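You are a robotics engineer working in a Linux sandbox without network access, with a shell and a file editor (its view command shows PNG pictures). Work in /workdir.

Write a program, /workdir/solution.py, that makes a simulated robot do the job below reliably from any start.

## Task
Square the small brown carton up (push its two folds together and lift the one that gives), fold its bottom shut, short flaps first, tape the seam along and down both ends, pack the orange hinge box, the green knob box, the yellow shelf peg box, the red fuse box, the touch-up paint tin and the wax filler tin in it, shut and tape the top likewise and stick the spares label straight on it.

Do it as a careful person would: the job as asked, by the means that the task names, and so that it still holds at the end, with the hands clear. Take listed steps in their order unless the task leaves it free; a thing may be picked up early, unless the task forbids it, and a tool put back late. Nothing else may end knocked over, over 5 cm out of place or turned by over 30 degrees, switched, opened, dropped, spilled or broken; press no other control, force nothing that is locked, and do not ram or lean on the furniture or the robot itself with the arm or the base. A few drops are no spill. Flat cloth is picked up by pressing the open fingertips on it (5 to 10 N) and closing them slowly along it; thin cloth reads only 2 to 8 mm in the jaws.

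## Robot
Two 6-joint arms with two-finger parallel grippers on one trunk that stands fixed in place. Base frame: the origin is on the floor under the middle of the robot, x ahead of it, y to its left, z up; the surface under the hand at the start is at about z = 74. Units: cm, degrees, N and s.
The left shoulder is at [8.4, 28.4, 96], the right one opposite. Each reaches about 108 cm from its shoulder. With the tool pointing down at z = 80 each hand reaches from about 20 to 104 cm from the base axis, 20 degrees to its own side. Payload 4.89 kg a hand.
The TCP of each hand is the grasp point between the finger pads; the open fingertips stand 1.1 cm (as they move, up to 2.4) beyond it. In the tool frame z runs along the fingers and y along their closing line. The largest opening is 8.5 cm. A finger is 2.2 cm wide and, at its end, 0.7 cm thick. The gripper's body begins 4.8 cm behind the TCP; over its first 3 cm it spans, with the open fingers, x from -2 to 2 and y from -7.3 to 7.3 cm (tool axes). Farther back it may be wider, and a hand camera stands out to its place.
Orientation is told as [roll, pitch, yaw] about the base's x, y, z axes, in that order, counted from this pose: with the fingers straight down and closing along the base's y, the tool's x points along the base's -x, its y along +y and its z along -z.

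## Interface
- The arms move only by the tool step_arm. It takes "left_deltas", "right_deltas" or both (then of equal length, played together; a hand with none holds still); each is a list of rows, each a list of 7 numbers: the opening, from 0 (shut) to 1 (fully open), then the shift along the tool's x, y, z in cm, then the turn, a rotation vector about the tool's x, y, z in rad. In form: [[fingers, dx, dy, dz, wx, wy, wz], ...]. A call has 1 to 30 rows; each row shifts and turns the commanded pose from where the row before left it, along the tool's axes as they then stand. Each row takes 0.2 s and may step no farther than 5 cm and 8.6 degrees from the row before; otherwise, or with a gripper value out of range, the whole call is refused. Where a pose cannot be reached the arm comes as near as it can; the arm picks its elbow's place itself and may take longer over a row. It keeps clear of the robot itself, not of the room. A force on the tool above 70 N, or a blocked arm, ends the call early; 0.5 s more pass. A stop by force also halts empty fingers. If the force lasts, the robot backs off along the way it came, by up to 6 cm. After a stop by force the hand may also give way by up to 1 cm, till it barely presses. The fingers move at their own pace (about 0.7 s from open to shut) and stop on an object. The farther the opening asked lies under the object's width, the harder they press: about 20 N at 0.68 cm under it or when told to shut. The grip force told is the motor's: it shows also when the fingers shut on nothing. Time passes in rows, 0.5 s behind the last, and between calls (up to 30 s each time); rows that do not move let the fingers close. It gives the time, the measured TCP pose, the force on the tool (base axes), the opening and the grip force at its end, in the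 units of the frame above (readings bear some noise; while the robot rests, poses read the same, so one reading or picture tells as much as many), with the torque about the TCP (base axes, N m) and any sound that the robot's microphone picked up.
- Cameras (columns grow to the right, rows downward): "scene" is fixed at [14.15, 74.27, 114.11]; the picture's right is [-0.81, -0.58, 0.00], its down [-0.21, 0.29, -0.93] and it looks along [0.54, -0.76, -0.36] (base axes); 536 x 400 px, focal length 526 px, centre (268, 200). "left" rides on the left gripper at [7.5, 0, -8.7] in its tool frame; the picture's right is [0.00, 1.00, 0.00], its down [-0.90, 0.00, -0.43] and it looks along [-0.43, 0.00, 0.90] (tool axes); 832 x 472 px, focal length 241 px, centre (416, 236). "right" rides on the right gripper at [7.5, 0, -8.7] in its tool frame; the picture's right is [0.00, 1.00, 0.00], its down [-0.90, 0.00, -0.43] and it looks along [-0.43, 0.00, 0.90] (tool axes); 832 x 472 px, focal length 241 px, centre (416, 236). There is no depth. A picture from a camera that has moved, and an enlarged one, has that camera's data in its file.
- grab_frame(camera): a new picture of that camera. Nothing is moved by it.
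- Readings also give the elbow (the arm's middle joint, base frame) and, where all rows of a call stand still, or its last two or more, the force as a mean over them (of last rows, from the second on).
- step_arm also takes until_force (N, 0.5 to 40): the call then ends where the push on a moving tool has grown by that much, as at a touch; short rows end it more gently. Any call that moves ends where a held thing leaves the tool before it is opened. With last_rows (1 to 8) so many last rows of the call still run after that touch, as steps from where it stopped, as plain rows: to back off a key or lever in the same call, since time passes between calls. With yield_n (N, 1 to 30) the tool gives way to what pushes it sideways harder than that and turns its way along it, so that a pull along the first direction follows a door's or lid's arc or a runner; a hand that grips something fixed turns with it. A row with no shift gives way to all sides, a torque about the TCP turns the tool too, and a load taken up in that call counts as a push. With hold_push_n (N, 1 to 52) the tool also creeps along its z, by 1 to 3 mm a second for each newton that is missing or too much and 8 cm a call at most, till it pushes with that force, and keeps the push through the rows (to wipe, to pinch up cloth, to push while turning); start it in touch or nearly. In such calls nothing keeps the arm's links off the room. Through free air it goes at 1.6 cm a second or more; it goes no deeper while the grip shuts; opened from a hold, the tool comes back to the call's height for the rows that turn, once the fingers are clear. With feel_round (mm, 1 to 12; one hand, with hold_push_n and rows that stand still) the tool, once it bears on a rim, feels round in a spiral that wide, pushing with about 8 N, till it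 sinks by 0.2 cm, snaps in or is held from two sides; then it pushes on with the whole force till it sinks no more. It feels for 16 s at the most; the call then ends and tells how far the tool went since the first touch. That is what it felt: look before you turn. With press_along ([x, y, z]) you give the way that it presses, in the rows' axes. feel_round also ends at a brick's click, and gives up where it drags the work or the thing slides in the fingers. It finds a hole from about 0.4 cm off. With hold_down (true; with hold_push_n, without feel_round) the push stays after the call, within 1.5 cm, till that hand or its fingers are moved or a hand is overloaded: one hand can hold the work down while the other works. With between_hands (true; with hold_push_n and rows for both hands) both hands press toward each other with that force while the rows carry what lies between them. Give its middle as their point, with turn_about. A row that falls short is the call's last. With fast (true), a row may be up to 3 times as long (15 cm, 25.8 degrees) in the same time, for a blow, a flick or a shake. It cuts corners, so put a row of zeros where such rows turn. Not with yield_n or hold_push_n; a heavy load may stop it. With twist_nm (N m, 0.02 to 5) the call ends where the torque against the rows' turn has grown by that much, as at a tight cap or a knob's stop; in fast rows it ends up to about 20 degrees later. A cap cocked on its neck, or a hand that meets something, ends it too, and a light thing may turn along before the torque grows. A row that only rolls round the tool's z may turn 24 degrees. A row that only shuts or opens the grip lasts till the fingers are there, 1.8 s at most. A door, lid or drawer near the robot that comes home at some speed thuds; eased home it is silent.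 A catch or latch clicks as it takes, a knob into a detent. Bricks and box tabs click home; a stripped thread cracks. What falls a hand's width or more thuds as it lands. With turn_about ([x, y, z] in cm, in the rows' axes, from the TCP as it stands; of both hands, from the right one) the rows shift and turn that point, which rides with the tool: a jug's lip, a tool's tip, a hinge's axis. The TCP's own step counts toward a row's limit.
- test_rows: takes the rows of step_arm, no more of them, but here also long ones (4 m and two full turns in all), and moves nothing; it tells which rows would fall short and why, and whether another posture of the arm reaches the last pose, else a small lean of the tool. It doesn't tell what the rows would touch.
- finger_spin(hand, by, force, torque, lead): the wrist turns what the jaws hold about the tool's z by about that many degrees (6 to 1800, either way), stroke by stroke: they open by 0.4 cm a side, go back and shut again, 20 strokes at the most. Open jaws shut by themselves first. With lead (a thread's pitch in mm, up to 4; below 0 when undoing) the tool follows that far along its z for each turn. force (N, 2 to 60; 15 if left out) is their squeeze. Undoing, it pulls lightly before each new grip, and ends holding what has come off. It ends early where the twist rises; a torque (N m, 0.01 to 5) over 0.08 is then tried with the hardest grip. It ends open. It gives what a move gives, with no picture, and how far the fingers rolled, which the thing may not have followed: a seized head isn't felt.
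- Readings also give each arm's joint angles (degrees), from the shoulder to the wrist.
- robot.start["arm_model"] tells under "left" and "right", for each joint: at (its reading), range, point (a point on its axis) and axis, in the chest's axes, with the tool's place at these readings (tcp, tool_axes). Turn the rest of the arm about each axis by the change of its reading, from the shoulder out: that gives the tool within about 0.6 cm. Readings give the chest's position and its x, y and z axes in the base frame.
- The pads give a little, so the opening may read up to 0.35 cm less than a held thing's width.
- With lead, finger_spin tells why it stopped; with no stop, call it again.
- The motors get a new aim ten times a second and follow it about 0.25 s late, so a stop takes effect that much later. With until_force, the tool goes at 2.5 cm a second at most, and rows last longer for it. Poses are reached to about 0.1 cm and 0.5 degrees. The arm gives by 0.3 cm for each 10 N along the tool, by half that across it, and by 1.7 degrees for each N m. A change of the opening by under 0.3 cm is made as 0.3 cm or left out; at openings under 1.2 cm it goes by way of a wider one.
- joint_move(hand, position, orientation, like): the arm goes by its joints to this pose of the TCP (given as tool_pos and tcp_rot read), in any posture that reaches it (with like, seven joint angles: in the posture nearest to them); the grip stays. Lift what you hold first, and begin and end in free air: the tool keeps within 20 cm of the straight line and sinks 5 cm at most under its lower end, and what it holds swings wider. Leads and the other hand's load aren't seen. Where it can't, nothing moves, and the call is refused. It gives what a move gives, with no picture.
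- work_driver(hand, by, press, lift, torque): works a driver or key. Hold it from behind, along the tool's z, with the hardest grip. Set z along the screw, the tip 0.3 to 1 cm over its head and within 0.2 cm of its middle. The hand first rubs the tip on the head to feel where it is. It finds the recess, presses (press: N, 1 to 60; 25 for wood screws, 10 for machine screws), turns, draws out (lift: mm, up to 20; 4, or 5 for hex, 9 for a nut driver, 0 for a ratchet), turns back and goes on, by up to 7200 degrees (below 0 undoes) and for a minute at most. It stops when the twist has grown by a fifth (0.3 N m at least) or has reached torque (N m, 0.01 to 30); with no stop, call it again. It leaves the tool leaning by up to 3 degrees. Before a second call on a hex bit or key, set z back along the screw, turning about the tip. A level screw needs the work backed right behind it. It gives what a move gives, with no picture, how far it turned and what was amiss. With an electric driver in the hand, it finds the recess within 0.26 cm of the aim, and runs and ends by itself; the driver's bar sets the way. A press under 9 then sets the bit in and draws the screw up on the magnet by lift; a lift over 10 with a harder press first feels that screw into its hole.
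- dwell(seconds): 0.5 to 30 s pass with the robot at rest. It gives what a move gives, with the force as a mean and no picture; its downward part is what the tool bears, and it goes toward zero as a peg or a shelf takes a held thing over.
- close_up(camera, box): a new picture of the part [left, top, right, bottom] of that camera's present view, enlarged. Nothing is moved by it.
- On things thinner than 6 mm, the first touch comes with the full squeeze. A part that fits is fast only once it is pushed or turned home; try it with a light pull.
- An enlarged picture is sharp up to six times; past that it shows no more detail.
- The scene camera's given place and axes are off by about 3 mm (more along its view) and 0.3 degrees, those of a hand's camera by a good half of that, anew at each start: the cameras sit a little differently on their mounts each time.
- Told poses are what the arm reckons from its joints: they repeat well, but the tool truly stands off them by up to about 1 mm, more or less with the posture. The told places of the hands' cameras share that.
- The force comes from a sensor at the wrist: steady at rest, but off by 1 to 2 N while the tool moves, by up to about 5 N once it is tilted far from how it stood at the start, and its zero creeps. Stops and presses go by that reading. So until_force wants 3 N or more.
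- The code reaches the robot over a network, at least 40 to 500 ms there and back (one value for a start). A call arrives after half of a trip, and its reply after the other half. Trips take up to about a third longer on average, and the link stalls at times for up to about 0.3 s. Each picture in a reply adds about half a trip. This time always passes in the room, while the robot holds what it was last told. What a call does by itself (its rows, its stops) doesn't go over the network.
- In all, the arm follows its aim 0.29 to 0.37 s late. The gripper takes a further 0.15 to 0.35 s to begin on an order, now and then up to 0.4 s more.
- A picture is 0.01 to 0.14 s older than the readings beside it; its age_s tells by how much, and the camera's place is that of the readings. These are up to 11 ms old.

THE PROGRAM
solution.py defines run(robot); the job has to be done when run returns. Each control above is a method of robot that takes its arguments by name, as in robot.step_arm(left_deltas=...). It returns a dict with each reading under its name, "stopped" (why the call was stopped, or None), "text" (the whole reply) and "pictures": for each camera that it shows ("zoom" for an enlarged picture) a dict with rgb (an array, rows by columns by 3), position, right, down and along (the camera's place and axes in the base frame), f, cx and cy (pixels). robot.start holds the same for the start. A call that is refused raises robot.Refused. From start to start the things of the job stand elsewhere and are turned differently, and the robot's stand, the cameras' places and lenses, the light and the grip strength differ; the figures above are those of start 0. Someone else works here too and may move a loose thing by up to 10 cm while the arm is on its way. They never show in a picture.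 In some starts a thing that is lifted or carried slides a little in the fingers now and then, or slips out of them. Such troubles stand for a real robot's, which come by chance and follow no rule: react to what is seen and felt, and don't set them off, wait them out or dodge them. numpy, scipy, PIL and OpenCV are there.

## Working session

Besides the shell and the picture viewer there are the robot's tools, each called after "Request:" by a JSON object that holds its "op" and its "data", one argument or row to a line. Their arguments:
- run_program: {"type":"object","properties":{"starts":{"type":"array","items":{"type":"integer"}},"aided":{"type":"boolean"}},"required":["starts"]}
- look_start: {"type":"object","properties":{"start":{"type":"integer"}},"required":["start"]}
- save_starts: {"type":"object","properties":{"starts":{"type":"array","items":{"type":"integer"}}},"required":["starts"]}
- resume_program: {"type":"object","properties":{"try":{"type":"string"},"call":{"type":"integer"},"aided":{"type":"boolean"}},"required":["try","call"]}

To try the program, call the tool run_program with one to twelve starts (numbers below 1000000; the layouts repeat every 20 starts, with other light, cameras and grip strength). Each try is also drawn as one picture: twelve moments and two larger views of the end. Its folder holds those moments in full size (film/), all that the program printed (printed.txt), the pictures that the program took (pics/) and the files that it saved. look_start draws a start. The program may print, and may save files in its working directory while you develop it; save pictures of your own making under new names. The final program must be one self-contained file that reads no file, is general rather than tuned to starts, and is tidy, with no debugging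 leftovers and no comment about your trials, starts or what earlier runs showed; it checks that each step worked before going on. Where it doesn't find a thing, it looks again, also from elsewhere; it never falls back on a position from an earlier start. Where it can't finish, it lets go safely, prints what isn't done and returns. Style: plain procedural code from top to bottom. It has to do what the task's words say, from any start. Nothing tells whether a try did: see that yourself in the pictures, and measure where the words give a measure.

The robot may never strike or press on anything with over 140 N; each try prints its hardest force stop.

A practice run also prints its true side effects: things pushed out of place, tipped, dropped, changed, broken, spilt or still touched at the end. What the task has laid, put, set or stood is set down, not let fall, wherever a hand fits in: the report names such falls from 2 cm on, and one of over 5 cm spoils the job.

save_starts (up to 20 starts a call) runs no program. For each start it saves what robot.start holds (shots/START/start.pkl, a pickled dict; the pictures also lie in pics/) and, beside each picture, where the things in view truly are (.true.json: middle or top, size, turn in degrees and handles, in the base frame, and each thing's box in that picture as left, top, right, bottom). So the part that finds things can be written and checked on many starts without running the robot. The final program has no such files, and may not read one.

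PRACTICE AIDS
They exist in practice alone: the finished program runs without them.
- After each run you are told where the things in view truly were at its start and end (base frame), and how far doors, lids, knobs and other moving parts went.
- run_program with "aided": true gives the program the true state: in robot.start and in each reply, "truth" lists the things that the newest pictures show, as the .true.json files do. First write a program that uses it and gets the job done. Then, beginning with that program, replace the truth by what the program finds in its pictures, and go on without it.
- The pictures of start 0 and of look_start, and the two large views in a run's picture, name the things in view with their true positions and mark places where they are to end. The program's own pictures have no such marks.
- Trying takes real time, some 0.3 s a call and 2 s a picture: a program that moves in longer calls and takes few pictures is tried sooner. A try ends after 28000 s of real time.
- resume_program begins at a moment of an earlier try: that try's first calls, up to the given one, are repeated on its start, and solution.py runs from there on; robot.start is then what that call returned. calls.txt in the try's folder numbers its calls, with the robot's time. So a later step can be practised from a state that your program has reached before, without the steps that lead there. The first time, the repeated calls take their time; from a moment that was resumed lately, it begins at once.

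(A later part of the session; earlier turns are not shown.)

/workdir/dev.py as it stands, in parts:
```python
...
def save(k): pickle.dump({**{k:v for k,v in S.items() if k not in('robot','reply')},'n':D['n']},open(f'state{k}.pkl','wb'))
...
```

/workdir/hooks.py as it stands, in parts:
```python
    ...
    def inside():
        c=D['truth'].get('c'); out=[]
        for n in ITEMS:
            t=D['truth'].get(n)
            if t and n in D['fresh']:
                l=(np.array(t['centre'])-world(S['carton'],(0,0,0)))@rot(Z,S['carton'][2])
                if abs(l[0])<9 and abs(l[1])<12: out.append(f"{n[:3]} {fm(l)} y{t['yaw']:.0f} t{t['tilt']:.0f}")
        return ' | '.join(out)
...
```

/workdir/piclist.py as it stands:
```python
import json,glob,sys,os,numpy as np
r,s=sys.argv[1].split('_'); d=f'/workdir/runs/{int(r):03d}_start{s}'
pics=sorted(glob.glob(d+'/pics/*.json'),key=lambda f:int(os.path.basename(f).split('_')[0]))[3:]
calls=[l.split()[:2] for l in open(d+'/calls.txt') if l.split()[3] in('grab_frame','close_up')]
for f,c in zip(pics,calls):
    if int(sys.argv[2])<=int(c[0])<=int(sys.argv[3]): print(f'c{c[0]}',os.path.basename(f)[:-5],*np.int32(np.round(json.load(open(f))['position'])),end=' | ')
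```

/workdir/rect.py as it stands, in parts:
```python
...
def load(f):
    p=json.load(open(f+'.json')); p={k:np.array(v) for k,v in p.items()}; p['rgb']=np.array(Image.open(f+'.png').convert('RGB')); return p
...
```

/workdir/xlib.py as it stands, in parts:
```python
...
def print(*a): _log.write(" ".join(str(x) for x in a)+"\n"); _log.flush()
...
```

View /workdir/v/ends.png

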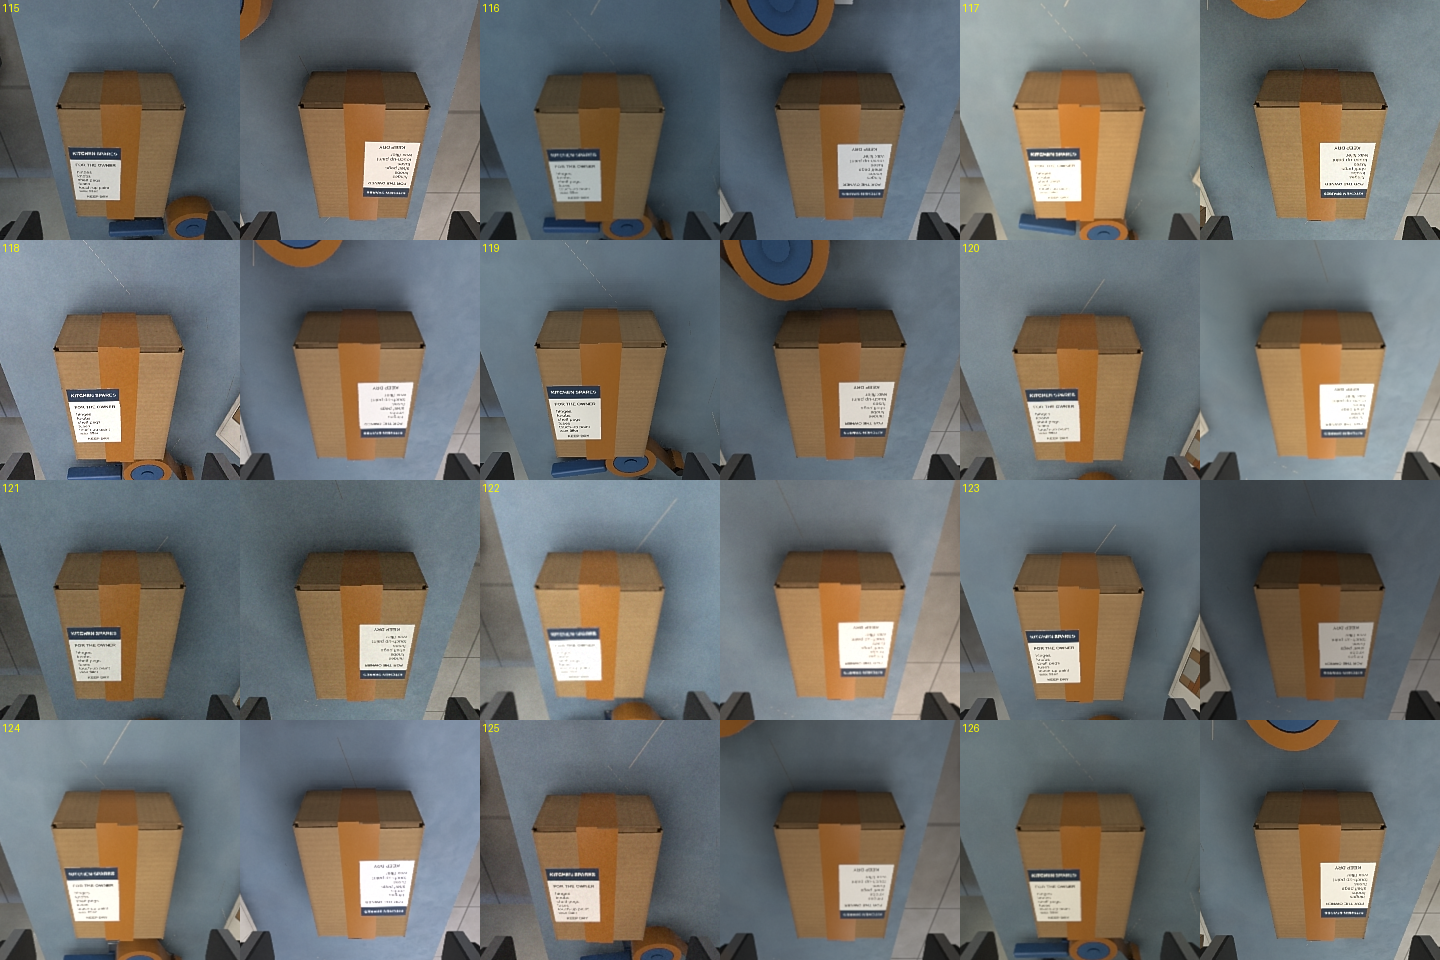

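```bash
cd /workdir && cat > mids.py <<'EOF'
"""mids.py RUN : v/bottom.png (taped bottom, both cameras) and v/inside.png (contents before the top is folded)"""
import sys,glob,os,json,numpy as np
from PIL import Image,ImageDraw
run=int(sys.argv[1]); ds=sorted(glob.glob(f'/workdir/runs/{run:03d}_start*'),key=lambda d:int(d.split('start')[1]))
out={'bottom':[],'inside':[]}
for d in ds:
    fs=sorted(glob.glob(d+'/pics/*.json'),key=lambda f:int(os.path.basename(f).split('_')[0]))[3:]
    J=[json.load(open(f)) for f in fs]; kind=[os.path.basename(f).split('_')[1][:-5] for f in fs]
    watch=lambda i,s: abs(J[i]['right'][0])>.9 and np.sign(J[i]['along'][1])==-s and J[i]['position'][2]<122.5
    pairs=[i for i in range(len(fs)-1) if kind[i]=='left' and kind[i+1]=='right' and watch(i,1) and watch(i+1,-1) and abs(J[i]['position'][2]-J[i+1]['position'][2])<1.5]
    z=[round(J[i]['position'][2],1) for i in pairs]
    lone=[i for i in range(len(fs)) if kind[i]=='right' and watch(i,-1) is False or kind[i]=='right' and abs(J[i]['right'][0])>.9 and J[i]['position'][2]>126]
    lone=[i for i in range(len(fs)) if kind[i]=='right' and abs(J[i]['right'][0])>.9 and J[i]['position'][2]>126 and kind[i-1:i+1]!=['zoom','right']]
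    print(d[-3:],z,lone and (lone[0],lone[-1]),pairs)
EOF
python3 mids.py 78 | head -4; python3 piclist.py 78_115 0 700
```

```text
115 [108.7, 114.1, 120.0, 120.0, 119.9, 120.0, 116.8, 116.9, 120.1, 120.0, 114.2, 116.9, 116.8, 116.7, 114.9, 115.0, 109.8, 110.0, 115.2, 115.0, 109.8, 109.9] [] [2, 4, 6, 8, 10, 16, 18, 20, 22, 29, 31, 33, 50, 52, 54, 60, 62, 64, 66, 73, 75, 79]
116 [108.5, 108.7, 114.4, 120.0, 120.0, 120.0, 119.9, 116.8, 116.8, 120.0, 119.9, 114.2, 116.8, 116.8, 116.8, 116.9, 116.8, 114.9, 115.0, 109.7, 109.8, 115.1, 115.0, 109.8, 109.6] [] [2, 4, 6, 8, 10, 12, 19, 21, 23, 25, 32, 34, 36, 53, 59, 65, 67, 69, 76, 78, 80, 82, 89, 91, 95]
117 [108.6, 108.6, 108.6, 114.3, 120.0, 119.9, 120.0, 120.0, 116.8, 116.8, 120.0, 120.0, 114.3, 116.8, 116.8, 116.7, 114.9, 115.0, 109.8, 109.8, 115.1, 114.9, 109.7, 109.9] [] [2, 4, 6, 8, 10, 12, 14, 20, 22, 24, 26, 32, 34, 36, 53, 55, 57, 63, 65, 67, 69, 76, 78, 82]
118 [108.7, 108.6, 114.3, 120.0, 120.0, 119.9, 120.0, 116.9, 116.8, 120.1, 120.0, 114.2, 116.8, 116.9, 116.8, 115.0, 115.0, 109.7, 109.9, 115.2, 115.0, 109.8, 109.9] [] [4, 6, 8, 10, 12, 14, 21, 23, 25, 27, 34, 36, 38, 55, 57, 59, 66, 68, 70, 72, 79, 81, 85]
c3 003_left 53 30 132 | c4 004_right 53 -18 132 | c6 007_left 83 27 109 | c7 008_right 72 -14 109 | c21 028_left 79 36 114 | c22 029_right 79 -11 114 | c33 043_left 74 28 120 | c34 044_right 74 -20 120 | c46 059_left 74 28 120 | c47 060_right 74 -20 120 | c60 076_left 74 27 120 | c61 077_right 74 -21 120 | c64 081_right 65 -22 95 | c71 089_left 74 27 120 | c74 093_zoom 74 27 120 | c126 153_right 65 -22 95 | c130 158_left 74 27 120 | c131 159_right 74 -20 120 | c140 169_left 74 28 117 | c141 170_right 74 -20 117 | c150 180_left 74 28 117 | c151 181_right 74 -20 117 | c161 193_left 74 28 120 | c162 194_right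 74 -20 120 | c165 197_right 65 -22 95 | c172 205_left 74 28 120 | c175 208_zoom 74 28 120 | c177 210_zoom 74 28 120 | c227 264_right 66 -22 95 | c231 269_left 74 28 120 | c232 270_right 74 -20 120 | c242 281_left 74 28 114 | c243 282_right 74 -20 114 | c253 293_left 74 28 117 | c254 294_right 74 -20 117 | c256 296_right 74 -28 125 | c258 298_left 61 32 130 | c261 301_left 66 36 91 | c268 309_right 74 -28 125 | c280 322_left 80 36 91 | c287 329_right 74 -28 125 | c297 340_left 73 65 95 | c304 347_right 74 -28 125 | c314 358_left 82 52 96 | c320 364_right 74 -28 125 | c330 375_left 90 46 92 | c345 391_left 78 28 95 | c352 398_right 74 -28 125 | c363 410_left 85 56 96 | c370 417_right 74 -28 125 | c379 427_left 74 28 117 | c380 428_right 74 -20 117 | c392 440_left 74 28 117 | c393 441_right 74 -20 117 | c406 455_left 74 28 115 | c407 456_right 74 -20 115 | c410 459_right 65 -22 95 | c417 466_left 74 28 115 | c420 469_zoom 74 28 115 | c467 518_right 65 -22 95 | c471 523_left 74 28 115 | c472 524_right 74 -20 115 | c481 533_left 74 28 110 | c482 534_right 74 -20 110 | c491 543_left 74 28 110 | c492 544_right 74 -20 110 | c502 555_left 74 28 115 | c503 556_right 74 -20 115 | c506 559_right 66 -22 95 | c513 566_left 74 27 115 | c516 569_zoom 74 27 115 | c518 571_zoom 74 27 115 | c567 622_right 65 -22 95 | c571 626_left 74 28 115 | c572 627_right 74 -20 115 | c574 629_left 74 27 110 | c575 630_right 74 -20 110 | c577 632_right 68 -36 102 | c587 642_zoom 71 29 105 | c652 709_left 74 27 110 | c653 710_right 74 -20 110 | 
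```

```bash
cd /workdir && cat > mids.py <<'EOF'
"""mids.py RUN : v/bottom.png (taped bottom, both cameras) and v/inside.png (contents before the top is folded)"""
import sys,glob,os,json,numpy as np
from PIL import Image,ImageDraw
run=int(sys.argv[1]); ds=sorted(glob.glob(f'/workdir/runs/{run:03d}_start*'),key=lambda d:int(d.split('start')[1]))
out={'bottom':[],'inside':[]}
for d in ds:
    fs=sorted(glob.glob(d+'/pics/*.json'),key=lambda f:int(os.path.basename(f).split('_')[0]))[3:]
    J=[json.load(open(f)) for f in fs]; kind=[os.path.basename(f).split('_')[1][:-5] for f in fs]
    watch=lambda i,s: abs(J[i]['right'][0])>.9 and np.sign(J[i]['along'][1])==-s and J[i]['position'][2]<122.5
    pairs=[i for i in range(len(fs)-1) if kind[i]=='left' and kind[i+1]=='right' and watch(i,1) and watch(i+1,-1) and abs(J[i]['position'][2]-J[i+1]['position'][2])<1.5]
    z=lambda i:J[i]['position'][2]
    b=[i for i in pairs if abs(z(i)-120)<.6][-1]; c=[i for i in pairs if abs(z(i)-116.8)<.5][-2]
    for name,i in(('bottom',b),('inside',c)):
        t=Image.new('RGB',(480,240))
        for k in(0,1): t.paste(Image.open(fs[i+k][:-4]+'png').convert('RGB').crop((296,60,536,300) if name=='bottom' else (316,90,516,290)).resize((240,240),Image.LANCZOS),(240*k,0))
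        if name=='inside': t=t.point(lambda v:int(255*(v/255)**.7))
        ImageDraw.Draw(t).text((2,2),d.split('start')[1],fill=(255,255,0)); out[name].append(t)
for name,tiles in out.items():
    M=Image.new('RGB',(1440,240*((len(tiles)+2)//3)))
    for k,t in enumerate(tiles): M.paste(t,((k%3)*480,(k//3)*240))
    M.save(f'/workdir/v/{name}.png')
EOF
python3 mids.py 78
```

```text
(no output)
```

View /workdir/v/bottom.png

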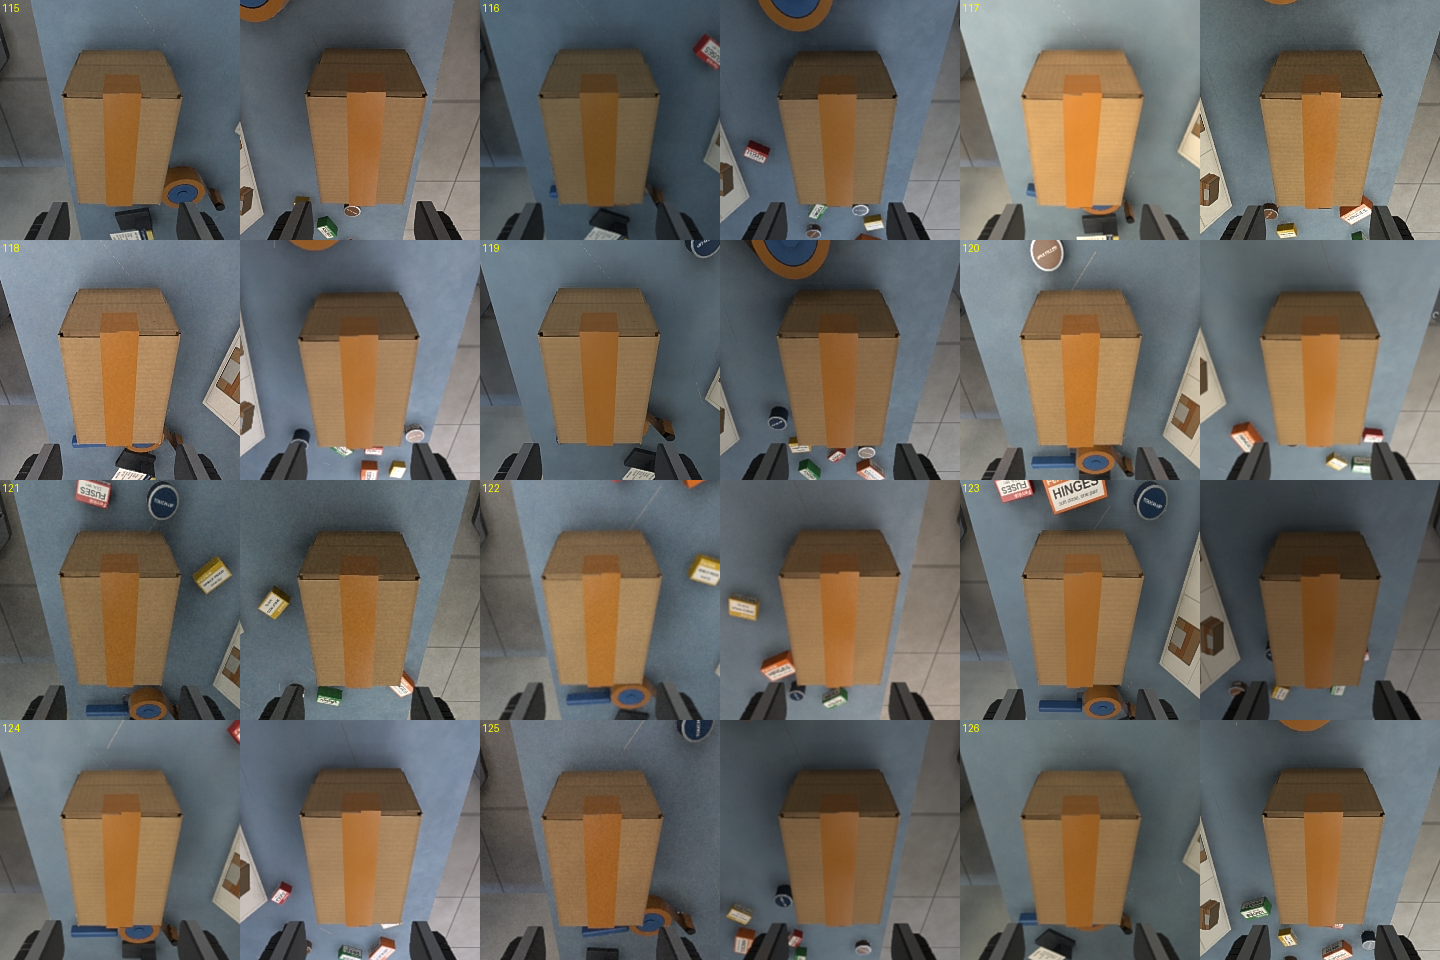

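View /workdir/v/inside.png

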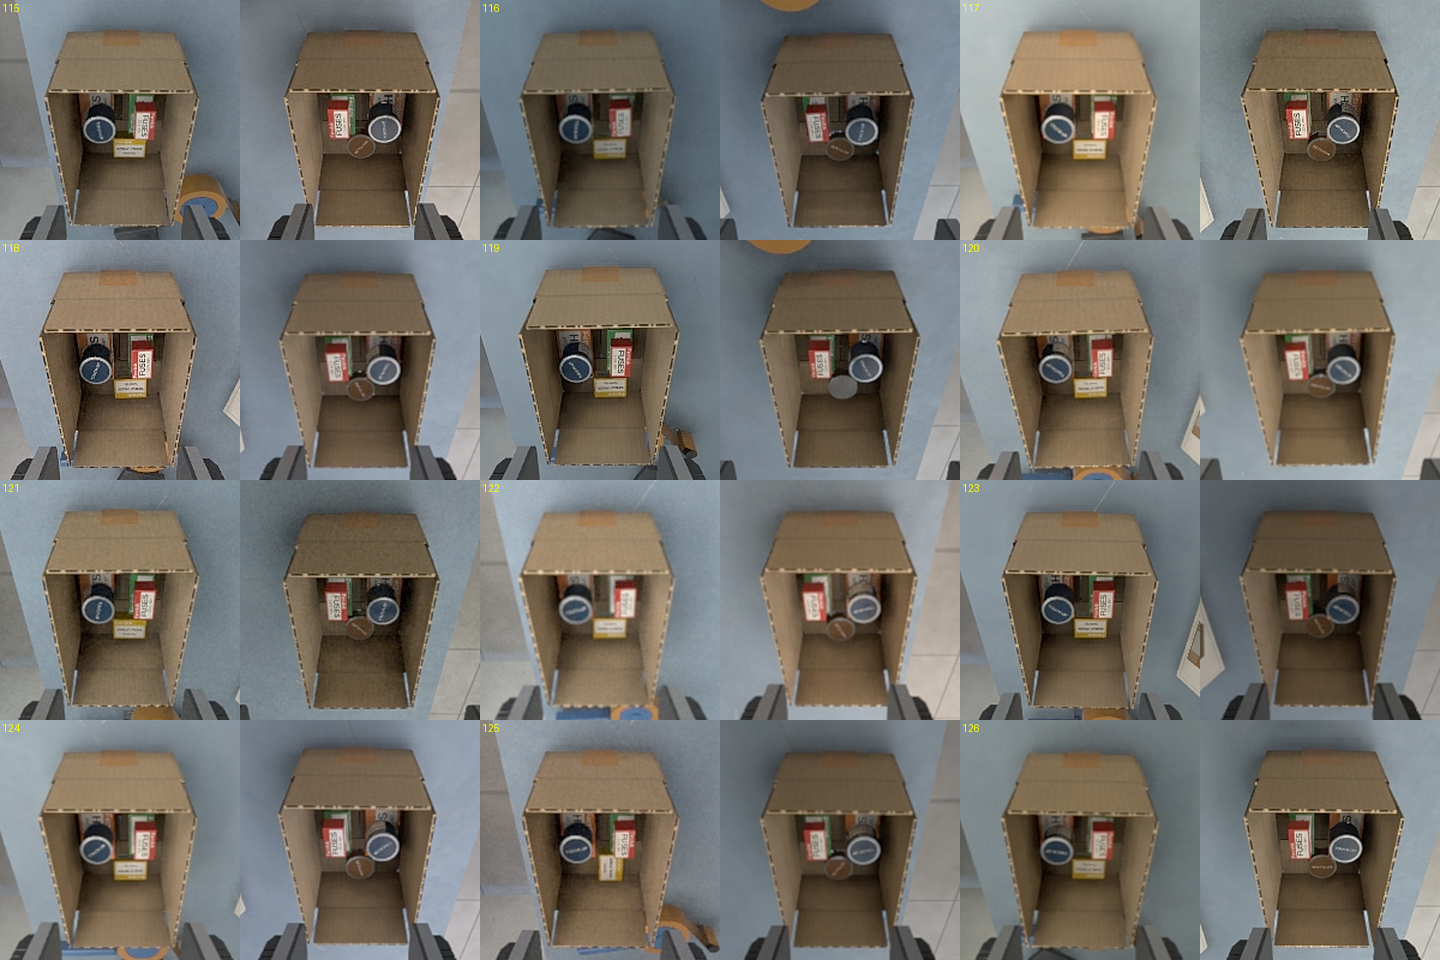

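```bash
cd /workdir && cmp solution.py final_078.py && echo same
```

```text
same
```

Request:
{"op": "run_program", "data": {
  "starts": [127,128,129,130,131,132,133,134]
}}

```text
start 127: the program ran to its end; ended at 1214 s after 674 calls; force stops 0; side effects: none; picture: runs/079_start127/film.png
truly, at the start (base frame, cm): small brown carton middle [61.6, 15.7, 74.2], turned -87.0 degrees; orange hinge box middle [52.3, 42.0, 75.8], turned -4.0 degrees; small brown carton inside top [57.2, 15.5, 81.6], turned -87.0 degrees; green knob box middle [73.0, 43.8, 75.8], turned 26.0 degrees; yellow shelf peg box middle [82.8, -3.8, 75.3], turned -104.0 degrees; red fuse box middle [68.1, 34.7, 75.4], turned -1.0 degrees; touch-up paint tin middle [84.5, 9.7, 76.0], turned -86.0 degrees; wax filler tin middle [86.3, 36.2, 75.2], turned -140.0 degrees; spares label middle [66.3, -49.1, 81.5], turned -101.0 degrees; small brown carton right bottom flap middle [54.1, -2.4, 74.4], turned to -0.0 degrees (shut 90.0, open 0.0); small brown carton back bottom flap middle [53.5, 0.8, 75.1], turned to 0.0 degrees (shut 90.0, open 0.0); small brown carton back wall middle [62.3, 1.2, 75.1], turned to 178.0 degrees (shut 90.0, open 0.0); small brown carton left bottom flap middle [53.1, 18.6, 74.8], turned to 0.0 degrees (shut 90.0, open 0.0); small brown carton back top flap middle [71.0, 1.6, 75.1], turned to 0.0 degrees (shut 90.0, open 0.0); small brown carton left wall middle [61.5, 19.0, 74.8], turned to 2.0 degrees (shut 90.0, open 0.0); small brown carton front bottom flap middle [52.9, 15.3, 74.2], turned to 0.0 degrees (shut 90.0, open 0.0)
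truly, at the end (base frame, cm): small brown carton middle [72.2, 2.9, 79.2], turned -90.0 degrees; spares label middle [61.4, 2.3, 84.5], turned 1.0 degrees; small brown carton right top flap middle [64.9, -4.1, 83.9], turned to 90.0 degrees (shut 90.0, open 0.0); small brown carton left top flap middle [64.7, 9.9, 83.9], turned to 89.9 degrees (shut 90.0, open 0.0); small brown carton right wall middle [64.9, -7.8, 79.2], turned to 90.7 degrees (shut 90.0, open 0.0); small brown carton left wall middle [64.7, 13.6, 79.2], turned to 90.7 degrees (shut 90.0, open 0.0); small brown carton back top flap middle [61.0, 3.0, 84.3], turned to 90.3 degrees (shut 90.0, open 0.0); blue tape gun middle [72.7, -33.0, 76.9], turned -6.0 degrees; small brown carton front top flap middle [68.5, 2.8, 84.3], turned to 90.2 degrees (shut 90.0, open 0.0); small brown carton back wall middle [57.3, 2.9, 79.2], turned to 89.3 degrees (shut 90.0, open 0.0); label dispenser middle [67.8, -49.4, 77.7], turned -101.0 degrees
truly, parts that move: small brown carton right bottom flap turns from 90 (shut) to 0 (open) degrees: -0 at the start, -0 to 164.7 on the way, 89.7 at the end; small brown carton back bottom flap turns from 90 (shut) to 0 (open) degrees: 0 at the start, 0 to 90.3 on the way, 90 at the end; small brown carton back wall turns from 90 (shut) to 0 (open) degrees: 178 at the start, 45 to 178 on the way, 89.3 at the end; small brown carton left bottom flap turns from 90 (shut) to 0 (open) degrees: 0 at the start, 0 to 162.2 on the way, 89.7 at the end; small brown carton back top flap turns from 90 (shut) to 0 (open) degrees: 0 at the start, 0 to 90.3 on the way, 90.3 at the end; small brown carton left wall turns from 90 (shut) to 0 (open) degrees: 2 at the start, 2 to 135 on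 the way, 90.7 at the end; small brown carton front bottom flap turns from 90 (shut) to 0 (open) degrees: 0 at the start, 0 to 90.3 on the way, 90 at the end; small brown carton left top flap turns from 90 (shut) to 0 (open) degrees: 0 at the start, 0 to 153 on the way, 89.9 at the end
The carton is packed, taped and labelled.

start 128: the program ran to its end; ended at 1171 s after 651 calls; force stops 0; side effects: none; picture: runs/079_start128/film.png
truly, at the start (base frame, cm): small brown carton middle [61.6, 12.3, 74.2], turned -70.0 degrees; orange hinge box middle [83.7, 29.5, 75.8], turned -4.0 degrees; small brown carton inside top [57.4, 10.8, 81.6], turned -70.0 degrees; green knob box middle [72.1, 40.7, 75.8], turned -144.0 degrees; yellow shelf peg box middle [73.3, 31.9, 75.3], turned 74.0 degrees; red fuse box middle [78.5, 18.7, 75.4], turned 141.0 degrees; touch-up paint tin middle [92.0, 39.8, 76.0], turned 67.0 degrees; wax filler tin middle [61.3, 35.8, 75.2], turned 28.0 degrees; spares label middle [72.8, -48.5, 81.5], turned -118.0 degrees; small brown carton back bottom flap middle [58.3, -4.3, 75.1], turned to 0.0 degrees (shut 90.0, open 0.0); small brown carton back wall middle [66.6, -1.3, 75.1], turned to 178.0 degrees (shut 90.0, open 0.0); small brown carton front bottom flap middle [53.3, 9.3, 74.2], turned to 0.0 degrees (shut 90.0, open 0.0); small brown carton left top flap middle [68.3, 18.3, 74.8], turned to 0.0 degrees (shut 90.0, open 0.0); small brown carton left wall middle [60.4, 15.4, 74.8], turned to 2.0 degrees (shut 90.0, open 0.0); small brown carton left bottom flap middle [52.6, 12.5, 74.8], turned to 0.0 degrees (shut 90.0, open 0.0); small brown carton back top flap middle [74.8, 1.7, 75.1], turned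 to 0.0 degrees (shut 90.0, open 0.0)
truly, at the end (base frame, cm): small brown carton middle [77.4, 2.8, 79.2], turned -90.0 degrees; spares label middle [66.4, 2.5, 84.5], turned 0.0 degrees; small brown carton right top flap middle [69.9, -4.2, 83.9], turned to 89.8 degrees (shut 90.0, open 0.0); small brown carton left top flap middle [70.0, 9.8, 83.9], turned to 89.8 degrees (shut 90.0, open 0.0); blue tape gun middle [70.2, -27.3, 76.9], turned 8.0 degrees; small brown carton right wall middle [69.9, -7.9, 79.2], turned to 89.8 degrees (shut 90.0, open 0.0); small brown carton left wall middle [70.0, 13.5, 79.2], turned to 89.8 degrees (shut 90.0, open 0.0); small brown carton back top flap middle [66.2, 2.8, 84.3], turned to 90.0 degrees (shut 90.0, open 0.0); small brown carton front top flap middle [73.7, 2.8, 84.3], turned to 90.1 degrees (shut 90.0, open 0.0); small brown carton back wall middle [62.5, 2.9, 79.2], turned to 90.2 degrees (shut 90.0, open 0.0)
truly, parts that move: small brown carton back bottom flap turns from 90 (shut) to 0 (open) degrees: 0 at the start, 0 to 90.3 on the way, 90 at the end; small brown carton back wall turns from 90 (shut) to 0 (open) degrees: 178 at the start, 45 to 178 on the way, 90.2 at the end; small brown carton front bottom flap turns from 90 (shut) to 0 (open) degrees: 0 at the start, 0 to 90.3 on the way, 90 at the end; small brown carton left top flap turns from 90 (shut) to 0 (open) degrees: 0 at the start, 0 to 153.2 on the way, 89.8 at the end; small brown carton left wall turns from 90 (shut) to 0 (open) degrees: 2 at the start, 2 to 135 on the way, 89.8 at the end; small brown carton left bottom flap turns from 90 (shut) to 0 (open) degrees: 0 at the start, 0 to 155.2 on the way, 89.7 at the end; small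 brown carton back top flap turns from 90 (shut) to 0 (open) degrees: 0 at the start, -0.1 to 90.2 on the way, 90 at the end; small brown carton front top flap turns from 90 (shut) to 0 (open) degrees: 0 at the start, -1.5 to 90.3 on the way, 90.1 at the end
The carton is packed, taped and labelled.

start 129: the program ran to its end; ended at 1232 s after 700 calls; force stops 0; side effects: none; picture: runs/079_start129/film.png
truly, at the start (base frame, cm): small brown carton middle [68.5, 10.2, 74.2], turned -90.0 degrees; orange hinge box middle [60.4, 40.9, 75.8], turned -101.0 degrees; small brown carton inside top [64.0, 10.2, 81.6], turned -90.0 degrees; green knob box middle [89.0, 30.9, 75.8], turned -44.0 degrees; yellow shelf peg box middle [55.1, 26.2, 75.3], turned -156.0 degrees; red fuse box middle [73.9, 25.6, 75.4], turned 44.0 degrees; touch-up paint tin middle [74.0, 43.2, 76.0], turned -168.0 degrees; wax filler tin middle [75.6, 35.8, 75.2], turned 65.0 degrees; spares label middle [74.2, -39.5, 81.5], turned -90.0 degrees; small brown carton back bottom flap middle [59.7, -4.3, 75.1], turned to 0.0 degrees (shut 90.0, open 0.0); small brown carton right bottom flap middle [60.1, -7.5, 74.4], turned to -0.0 degrees (shut 90.0, open 0.0); small brown carton back wall middle [68.5, -4.3, 75.1], turned to 178.0 degrees (shut 90.0, open 0.0); small brown carton front bottom flap middle [59.7, 10.2, 74.2], turned to 0.0 degrees (shut 90.0, open 0.0); small brown carton left bottom flap middle [60.1, 13.5, 74.8], turned to 0.0 degrees (shut 90.0, open 0.0); small brown carton left wall middle [68.5, 13.5, 74.8], turned to 2.0 degrees (shut 90.0, open 0.0); small brown carton back top flap middle [77.3, -4.3, 75.1], turned to 0.0 degrees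 (shut 90.0, open 0.0)
truly, at the end (base frame, cm): small brown carton middle [77.7, 2.9, 79.2], turned -89.0 degrees; spares label middle [66.9, 2.6, 84.5], turned 1.0 degrees; small brown carton right top flap middle [70.4, -4.0, 83.9], turned to 89.8 degrees (shut 90.0, open 0.0); small brown carton left top flap middle [70.1, 10.0, 83.9], turned to 89.8 degrees (shut 90.0, open 0.0); small brown carton right wall middle [70.4, -7.7, 79.2], turned to 90.9 degrees (shut 90.0, open 0.0); blue tape gun middle [72.1, -25.3, 76.9], turned 1.0 degrees; small brown carton left wall middle [70.1, 13.6, 79.2], turned to 90.9 degrees (shut 90.0, open 0.0); small brown carton back top flap middle [66.5, 3.0, 84.3], turned to 90.1 degrees (shut 90.0, open 0.0); small brown carton front top flap middle [74.0, 2.9, 84.3], turned to 90.1 degrees (shut 90.0, open 0.0); label dispenser middle [75.7, -39.5, 77.7], turned -90.0 degrees; small brown carton back wall middle [62.8, 3.0, 79.2], turned to 89.1 degrees (shut 90.0, open 0.0)
truly, parts that move: small brown carton back bottom flap turns from 90 (shut) to 0 (open) degrees: 0 at the start, 0 to 90.3 on the way, 90 at the end; small brown carton right bottom flap turns from 90 (shut) to 0 (open) degrees: -0 at the start, -0 to 162.9 on the way, 89.7 at the end; small brown carton back wall turns from 90 (shut) to 0 (open) degrees: 178 at the start, 45 to 178 on the way, 89.1 at the end; small brown carton front bottom flap turns from 90 (shut) to 0 (open) degrees: 0 at the start, 0 to 90.3 on the way, 90 at the end; small brown carton left bottom flap turns from 90 (shut) to 0 (open) degrees: 0 at the start, 0 to 161.9 on the way, 89.7 at the end; small brown carton left wall turns from 90 (shut) to 0 (open) degrees: 2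 at the start, 2 to 135 on the way, 90.9 at the end; small brown carton back top flap turns from 90 (shut) to 0 (open) degrees: 0 at the start, 0 to 90.3 on the way, 90.1 at the end; small brown carton left top flap turns from 90 (shut) to 0 (open) degrees: 0 at the start, 0 to 153.2 on the way, 89.8 at the end
Trouble at the step 'pack it': the orange hinge box slipped out of the fingers.
The carton is packed, taped and labelled.

start 130: the program ran to its end; ended at 1281 s after 725 calls; force stops 0; side effects: none; picture: runs/079_start130/film.png
truly, at the start (base frame, cm): small brown carton middle [63.9, 11.9, 74.2], turned -87.0 degrees; orange hinge box middle [53.5, 41.4, 75.8], turned 161.0 degrees; small brown carton inside top [59.5, 11.6, 81.6], turned -87.0 degrees; green knob box middle [75.7, 40.5, 75.8], turned -26.0 degrees; yellow shelf peg box middle [66.4, 39.9, 75.3], turned -136.0 degrees; red fuse box middle [82.3, 21.9, 75.4], turned 40.0 degrees; touch-up paint tin middle [81.6, 14.8, 76.0], turned 179.0 degrees; wax filler tin middle [72.2, 58.0, 75.2], turned -155.0 degrees; spares label middle [79.8, -38.1, 81.5], turned -85.0 degrees; small brown carton back wall middle [64.8, -2.6, 75.1], turned to 178.0 degrees (shut 90.0, open 0.0); small brown carton back bottom flap middle [56.1, -3.1, 75.1], turned to 0.0 degrees (shut 90.0, open 0.0); small brown carton back top flap middle [73.5, -2.0, 75.1], turned to 0.0 degrees (shut 90.0, open 0.0); blue tape gun middle [68.3, -23.4, 76.9], turned 0.0 degrees; small brown carton front bottom flap middle [55.2, 11.4, 74.2], turned to 0.0 degrees (shut 90.0, open 0.0); small brown carton front top flap middle [72.7, 12.4, 74.2], turned to 0.0 degrees (shut 90.0, open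 0.0); small brown carton left wall middle [63.7, 15.2, 74.8], turned to 2.0 degrees (shut 90.0, open 0.0)
truly, at the end (base frame, cm): small brown carton middle [72.4, 2.8, 79.2], turned -90.0 degrees; spares label middle [61.5, 2.5, 84.5], turned 0.0 degrees; small brown carton right top flap middle [64.9, -4.2, 83.9], turned to 89.9 degrees (shut 90.0, open 0.0); small brown carton left top flap middle [64.9, 9.8, 83.9], turned to 89.9 degrees (shut 90.0, open 0.0); blue tape gun middle [68.6, -23.8, 76.9], turned 0.0 degrees; small brown carton right wall middle [64.9, -7.9, 79.2], turned to 90.3 degrees (shut 90.0, open 0.0); small brown carton left wall middle [65.0, 13.5, 79.2], turned to 90.3 degrees (shut 90.0, open 0.0); small brown carton back top flap middle [61.2, 2.9, 84.3], turned to 90.3 degrees (shut 90.0, open 0.0); small brown carton front top flap middle [68.7, 2.8, 84.3], turned to 90.2 degrees (shut 90.0, open 0.0); small brown carton back wall middle [57.5, 2.9, 79.2], turned to 89.7 degrees (shut 90.0, open 0.0); label dispenser middle [81.3, -38.0, 77.7], turned -85.0 degrees
truly, parts that move: small brown carton back wall turns from 90 (shut) to 0 (open) degrees: 178 at the start, 45 to 178 on the way, 89.7 at the end; small brown carton back bottom flap turns from 90 (shut) to 0 (open) degrees: 0 at the start, 0 to 90.4 on the way, 90 at the end; small brown carton back top flap turns from 90 (shut) to 0 (open) degrees: 0 at the start, 0 to 90.3 on the way, 90.3 at the end; small brown carton front bottom flap turns from 90 (shut) to 0 (open) degrees: 0 at the start, 0 to 90.4 on the way, 90 at the end; small brown carton front top flap turns from 90 (shut) to 0 (open) degrees: 0 at the start, 0 to 90.3 on the way, 90.2 at the end;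 small brown carton left wall turns from 90 (shut) to 0 (open) degrees: 2 at the start, 2 to 135 on the way, 90.3 at the end; small brown carton left top flap turns from 90 (shut) to 0 (open) degrees: 0 at the start, -0.1 to 152.9 on the way, 89.9 at the end; small brown carton left bottom flap turns from 90 (shut) to 0 (open) degrees: 0 at the start, 0 to 166.8 on the way, 89.7 at the end
Trouble at the step 'tape the bottom': the tape gun slipped out of the fingers.
The carton is packed, taped and labelled.

start 131: the program ran to its end; ended at 1174 s after 670 calls; force stops 0; side effects: none; picture: runs/079_start131/film.png
truly, at the start (base frame, cm): small brown carton middle [72.1, 3.6, 74.2], turned -83.0 degrees; orange hinge box middle [69.3, 29.6, 75.8], turned -65.0 degrees; small brown carton inside top [67.7, 3.1, 81.6], turned -83.0 degrees; green knob box middle [87.6, 36.4, 75.8], turned -102.0 degrees; yellow shelf peg box middle [79.6, 38.3, 75.3], turned 142.0 degrees; red fuse box middle [98.0, 27.5, 75.4], turned 36.0 degrees; touch-up paint tin middle [88.8, 22.5, 76.0], turned -40.0 degrees; wax filler tin middle [98.6, 17.3, 75.2], turned -92.0 degrees; spares label middle [93.6, -47.8, 81.5], turned -75.0 degrees; small brown carton back bottom flap middle [65.1, -11.8, 75.1], turned to 0.0 degrees (shut 90.0, open 0.0); small brown carton right bottom flap middle [65.9, -15.0, 74.4], turned to -0.0 degrees (shut 90.0, open 0.0); small brown carton back wall middle [73.8, -10.8, 75.1], turned to 178.0 degrees (shut 90.0, open 0.0); small brown carton front bottom flap middle [63.4, 2.6, 74.2], turned to 0.0 degrees (shut 90.0, open 0.0); small brown carton left bottom flap middle [63.4, 5.9, 74.8], turned to 0.0 degrees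 (shut 90.0, open 0.0); small brown carton back top flap middle [82.5, -9.7, 75.1], turned to 0.0 degrees (shut 90.0, open 0.0); small brown carton left wall middle [71.7, 6.9, 74.8], turned to 2.0 degrees (shut 90.0, open 0.0)
truly, at the end (base frame, cm): small brown carton middle [81.4, 3.0, 79.2], turned -90.0 degrees; spares label middle [70.7, 2.5, 84.5], turned -1.0 degrees; small brown carton right top flap middle [74.0, -4.0, 83.9], turned to 89.9 degrees (shut 90.0, open 0.0); small brown carton left top flap middle [74.0, 10.0, 83.9], turned to 89.9 degrees (shut 90.0, open 0.0); small brown carton right wall middle [74.0, -7.7, 79.2], turned to 90.1 degrees (shut 90.0, open 0.0); small brown carton back top flap middle [70.3, 3.1, 84.3], turned to 90.2 degrees (shut 90.0, open 0.0); small brown carton left wall middle [74.0, 13.7, 79.2], turned to 90.1 degrees (shut 90.0, open 0.0); small brown carton front top flap middle [77.7, 3.0, 84.3], turned to 90.2 degrees (shut 90.0, open 0.0); small brown carton back wall middle [66.6, 3.1, 79.2], turned to 89.9 degrees (shut 90.0, open 0.0)
truly, parts that move: small brown carton back bottom flap turns from 90 (shut) to 0 (open) degrees: 0 at the start, 0 to 90.3 on the way, 90 at the end; small brown carton right bottom flap turns from 90 (shut) to 0 (open) degrees: -0 at the start, -0 to 167.3 on the way, 89.7 at the end; small brown carton back wall turns from 90 (shut) to 0 (open) degrees: 178 at the start, 45 to 178 on the way, 89.9 at the end; small brown carton front bottom flap turns from 90 (shut) to 0 (open) degrees: 0 at the start, 0 to 90.4 on the way, 90 at the end; small brown carton left bottom flap turns from 90 (shut) to 0 (open) degrees: 0 at the start, 0 to 157.1 on the way, 89.7 at the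 end; small brown carton back top flap turns from 90 (shut) to 0 (open) degrees: 0 at the start, 0 to 90.3 on the way, 90.2 at the end; small brown carton left wall turns from 90 (shut) to 0 (open) degrees: 2 at the start, 2 to 135 on the way, 90.1 at the end; small brown carton left top flap turns from 90 (shut) to 0 (open) degrees: 0 at the start, 0 to 153 on the way, 89.9 at the end
The carton is packed, taped and labelled.

start 132: the program ran to its end; ended at 1529 s after 720 calls; force stops 0; side effects: none; picture: runs/079_start132/film.png
truly, at the start (base frame, cm): small brown carton middle [60.5, 1.1, 74.2], turned -105.0 degrees; orange hinge box middle [58.0, 44.4, 75.8], turned 56.0 degrees; small brown carton inside top [56.2, 2.3, 81.6], turned -105.0 degrees; green knob box middle [78.7, 26.2, 75.8], turned -70.0 degrees; yellow shelf peg box middle [75.6, 36.0, 75.3], turned -41.0 degrees; red fuse box middle [65.7, 22.1, 75.4], turned 33.0 degrees; touch-up paint tin middle [81.9, 10.3, 76.0], turned -94.0 degrees; wax filler tin middle [62.3, 31.2, 75.2], turned 149.0 degrees; spares label middle [81.1, -45.9, 81.5], turned -69.0 degrees; small brown carton back wall middle [56.7, -12.9, 75.1], turned to 178.0 degrees (shut 90.0, open 0.0); small brown carton back bottom flap middle [48.3, -10.5, 75.1], turned to 0.0 degrees (shut 90.0, open 0.0); small brown carton right bottom flap middle [47.8, -13.8, 74.4], turned to -0.0 degrees (shut 90.0, open 0.0); small brown carton back top flap middle [65.1, -15.2, 75.1], turned to 0.0 degrees (shut 90.0, open 0.0); small brown carton front bottom flap middle [52.1, 3.4, 74.2], turned to 0.0 degrees (shut 90.0, open 0.0); small brown carton left wall middle [61.4, 4.3, 74.8],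 turned to 2.0 degrees (shut 90.0, open 0.0); small brown carton left bottom flap middle [53.3, 6.5, 74.8], turned to 0.0 degrees (shut 90.0, open 0.0)
truly, at the end (base frame, cm): small brown carton middle [72.5, 2.9, 79.2], turned -89.0 degrees; spares label middle [61.7, 2.4, 84.5], turned 3.0 degrees; small brown carton right top flap middle [65.2, -4.1, 83.9], turned to 89.9 degrees (shut 90.0, open 0.0); small brown carton left top flap middle [64.8, 9.9, 83.9], turned to 89.9 degrees (shut 90.0, open 0.0); small brown carton right wall middle [65.2, -7.8, 79.2], turned to 90.8 degrees (shut 90.0, open 0.0); blue tape gun middle [70.4, -28.6, 76.9], turned 0.0 degrees; small brown carton left wall middle [64.8, 13.6, 79.2], turned to 90.8 degrees (shut 90.0, open 0.0); small brown carton back top flap middle [61.3, 3.0, 84.3], turned to 90.2 degrees (shut 90.0, open 0.0); small brown carton front top flap middle [68.8, 2.9, 84.3], turned to 90.2 degrees (shut 90.0, open 0.0); small brown carton back wall middle [57.6, 2.9, 79.2], turned to 89.2 degrees (shut 90.0, open 0.0)
truly, parts that move: small brown carton back wall turns from 90 (shut) to 0 (open) degrees: 178 at the start, 45 to 178 on the way, 89.2 at the end; small brown carton back bottom flap turns from 90 (shut) to 0 (open) degrees: 0 at the start, 0 to 90.3 on the way, 90 at the end; small brown carton right bottom flap turns from 90 (shut) to 0 (open) degrees: -0 at the start, -0 to 170.9 on the way, 89.7 at the end; small brown carton back top flap turns from 90 (shut) to 0 (open) degrees: 0 at the start, -1.4 to 90.3 on the way, 90.2 at the end; small brown carton front bottom flap turns from 90 (shut) to 0 (open) degrees: 0 at the start, 0 to 90.4 on the way, 90 at the end; small brown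 carton left wall turns from 90 (shut) to 0 (open) degrees: 2 at the start, 2 to 135 on the way, 90.8 at the end; small brown carton left bottom flap turns from 90 (shut) to 0 (open) degrees: 0 at the start, 0 to 155.5 on the way, 89.7 at the end; small brown carton left top flap turns from 90 (shut) to 0 (open) degrees: 0 at the start, 0 to 153 on the way, 89.9 at the end
Trouble at the step 'pack it': the yellow shelf peg box slipped out of the fingers.
Trouble at the step 'pack it': the touch-up paint tin slipped out of the fingers.
The carton is packed, taped and labelled.

start 133: the program ran to its end; ended at 1218 s after 638 calls; force stops 0; side effects: none; picture: runs/079_start133/film.png
truly, at the start (base frame, cm): small brown carton middle [75.7, 15.8, 74.2], turned -64.0 degrees; orange hinge box middle [92.5, 55.6, 75.8], turned -13.0 degrees; small brown carton inside top [71.7, 13.9, 81.6], turned -64.0 degrees; green knob box middle [78.0, 38.7, 75.8], turned -25.0 degrees; yellow shelf peg box middle [93.4, 21.1, 75.3], turned -13.0 degrees; red fuse box middle [92.7, 29.6, 75.4], turned -66.0 degrees; touch-up paint tin middle [65.8, 32.4, 76.0], turned -48.0 degrees; wax filler tin middle [90.1, 46.5, 75.2], turned -169.0 degrees; spares label middle [94.5, -33.6, 81.5], turned -100.0 degrees; small brown carton back bottom flap middle [74.2, -1.0, 75.1], turned to 0.0 degrees (shut 90.0, open 0.0); small brown carton right bottom flap middle [76.0, -3.8, 74.4], turned to -0.0 degrees (shut 90.0, open 0.0); blue tape gun middle [79.6, -18.5, 76.9], turned -9.0 degrees; small brown carton front bottom flap middle [67.8, 12.0, 74.2], turned to 0.0 degrees (shut 90.0, open 0.0); small brown carton left bottom flap middle [66.7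, 15.1, 74.8], turned to 0.0 degrees (shut 90.0, open 0.0); small brown carton back wall middle [82.1, 2.8, 75.1], turned to 178.0 degrees (shut 90.0, open 0.0); small brown carton left wall middle [74.2, 18.8, 74.8], turned to 2.0 degrees (shut 90.0, open 0.0)
truly, at the end (base frame, cm): small brown carton middle [81.4, 4.2, 79.2], turned -89.0 degrees; spares label middle [70.6, 3.9, 84.5], turned 1.0 degrees; small brown carton left top flap middle [73.8, 11.2, 83.9], turned to 89.8 degrees (shut 90.0, open 0.0); small brown carton right top flap middle [74.1, -2.8, 83.9], turned to 89.8 degrees (shut 90.0, open 0.0); small brown carton left wall middle [73.8, 14.9, 79.2], turned to 90.7 degrees (shut 90.0, open 0.0); small brown carton right wall middle [74.0, -6.5, 79.2], turned to 90.7 degrees (shut 90.0, open 0.0); small brown carton back top flap middle [70.2, 4.3, 84.3], turned to 90.1 degrees (shut 90.0, open 0.0); blue tape gun middle [79.9, -18.7, 76.9], turned -10.0 degrees; small brown carton front top flap middle [77.7, 4.1, 84.3], turned to 90.1 degrees (shut 90.0, open 0.0); small brown carton back wall middle [66.5, 4.2, 79.2], turned to 89.3 degrees (shut 90.0, open 0.0)
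truly, parts that move: small brown carton back bottom flap turns from 90 (shut) to 0 (open) degrees: 0 at the start, 0 to 90.4 on the way, 90 at the end; small brown carton right bottom flap turns from 90 (shut) to 0 (open) degrees: -0 at the start, -0 to 156.4 on the way, 89.9 at the end; small brown carton front bottom flap turns from 90 (shut) to 0 (open) degrees: 0 at the start, 0 to 90.3 on the way, 90 at the end; small brown carton left bottom flap turns from 90 (shut) to 0 (open) degrees: 0 at the start, 0 to 170.6 on the way, 89.7 at the end; small brown carton back wall turns from 90 (shut) to 0 (open) degrees: 178 at the start, 45 to 178 on the way, 89.3 at the end; small brown carton left wall turns from 90 (shut) to 0 (open) degrees: 2 at the start, 2 to 135 on the way, 90.7 at the end; small brown carton left top flap turns from 90 (shut) to 0 (open) degrees: 0 at the start, 0 to 153 on the way, 89.8 at the end; small brown carton back top flap turns from 90 (shut) to 0 (open) degrees: 0 at the start, 0 to 90.3 on the way, 90.1 at the end
The carton is packed, taped and labelled.

start 134: the program ran to its end; ended at 1373 s after 778 calls; force stops 0; side effects: none; picture: runs/079_start134/film.png
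truly, at the start (base frame, cm): small brown carton middle [68.5, 19.4, 74.2], turned -75.0 degrees; orange hinge box middle [92.6, 39.8, 75.8], turned -120.0 degrees; small brown carton inside top [64.2, 18.2, 81.6], turned -75.0 degrees; green knob box middle [75.1, 46.4, 75.8], turned 102.0 degrees; yellow shelf peg box middle [68.5, 38.7, 75.3], turned 5.0 degrees; red fuse box middle [89.1, 22.3, 75.4], turned 97.0 degrees; touch-up paint tin middle [81.3, 37.6, 76.0], turned -142.0 degrees; wax filler tin middle [88.2, 55.5, 75.2], turned 39.0 degrees; spares label middle [66.3, -30.7, 81.5], turned -103.0 degrees; small brown carton back bottom flap middle [63.8, 3.1, 75.1], turned to 0.0 degrees (shut 90.0, open 0.0); small brown carton left bottom flap middle [59.5, 20.4, 74.8], turned to 0.0 degrees (shut 90.0, open 0.0); small brown carton back wall middle [72.2, 5.4, 75.1], turned to 178.0 degrees (shut 90.0, open 0.0); small brown carton front bottom flap middle [60.0, 17.1, 74.2], turned to 0.0 degrees (shut 90.0, open 0.0); small brown carton left wall middle [67.6, 22.6, 74.8], turned to 2.0 degrees (shut 90.0, open 0.0); blue tape gun middle [74.1, -15.3, 76.9], turned 3.0 degrees; small brown carton back top flap middle [80.7, 7.7, 75.1], turned to 0.0 degrees (shut 90.0, open 0.0)
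truly, at the end (base frame, cm): small brown carton middle [77.5, 7.4, 79.2], turned -91.0 degrees; spares label middle [66.7, 7.3, 84.5], turned 0.0 degrees; small brown carton left top flap middle [70.2, 14.4, 83.9], turned to 90.0 degrees (shut 90.0, open 0.0); small brown carton left wall middle [70.2, 18.1, 79.2], turned to 89.6 degrees (shut 90.0, open 0.0); label dispenser middle [67.7, -31.1, 77.7], turned -103.0 degrees; small brown carton back top flap middle [66.3, 7.5, 84.3], turned to 90.3 degrees (shut 90.0, open 0.0); small brown carton right top flap middle [70.0, 0.5, 83.9], turned to 90.0 degrees (shut 90.0, open 0.0); small brown carton front top flap middle [73.8, 7.5, 84.3], turned to 90.2 degrees (shut 90.0, open 0.0); blue tape gun middle [74.1, -15.1, 76.9], turned 3.0 degrees; small brown carton right wall middle [70.0, -3.2, 79.2], turned to 89.6 degrees (shut 90.0, open 0.0); small brown carton back wall middle [62.6, 7.5, 79.2], turned to 90.4 degrees (shut 90.0, open 0.0)
truly, parts that move: small brown carton back bottom flap turns from 90 (shut) to 0 (open) degrees: 0 at the start, 0 to 90.4 on the way, 90 at the end; small brown carton left bottom flap turns from 90 (shut) to 0 (open) degrees: 0 at the start, 0 to 153.5 on the way, 89.7 at the end; small brown carton back wall turns from 90 (shut) to 0 (open) degrees: 178 at the start, 45 to 178 on the way, 90.4 at the end; small brown carton front bottom flap turns from 90 (shut) to 0 (open) degrees: 0 at the start, 0 to 90.3 on the way, 90 at the end; small brown carton left wall turns from 90 (shut) to 0 (open) degrees: 2 at the start, 2 to 135 on the way, 89.6 at the end; small brown carton back top flap turns from 90 (shut) to 0 (open) degrees: 0 at the start, 0 to 90.3 on the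 way, 90.3 at the end; small brown carton left top flap turns from 90 (shut) to 0 (open) degrees: 0 at the start, 0 to 152.9 on the way, 90 at the end; small brown carton right bottom flap turns from 90 (shut) to 0 (open) degrees: -0 at the start, -0 to 172 on the way, 89.9 at the end
Trouble at the step 'tape the bottom': the tape gun slipped out of the fingers.
The carton is packed, taped and labelled.
```

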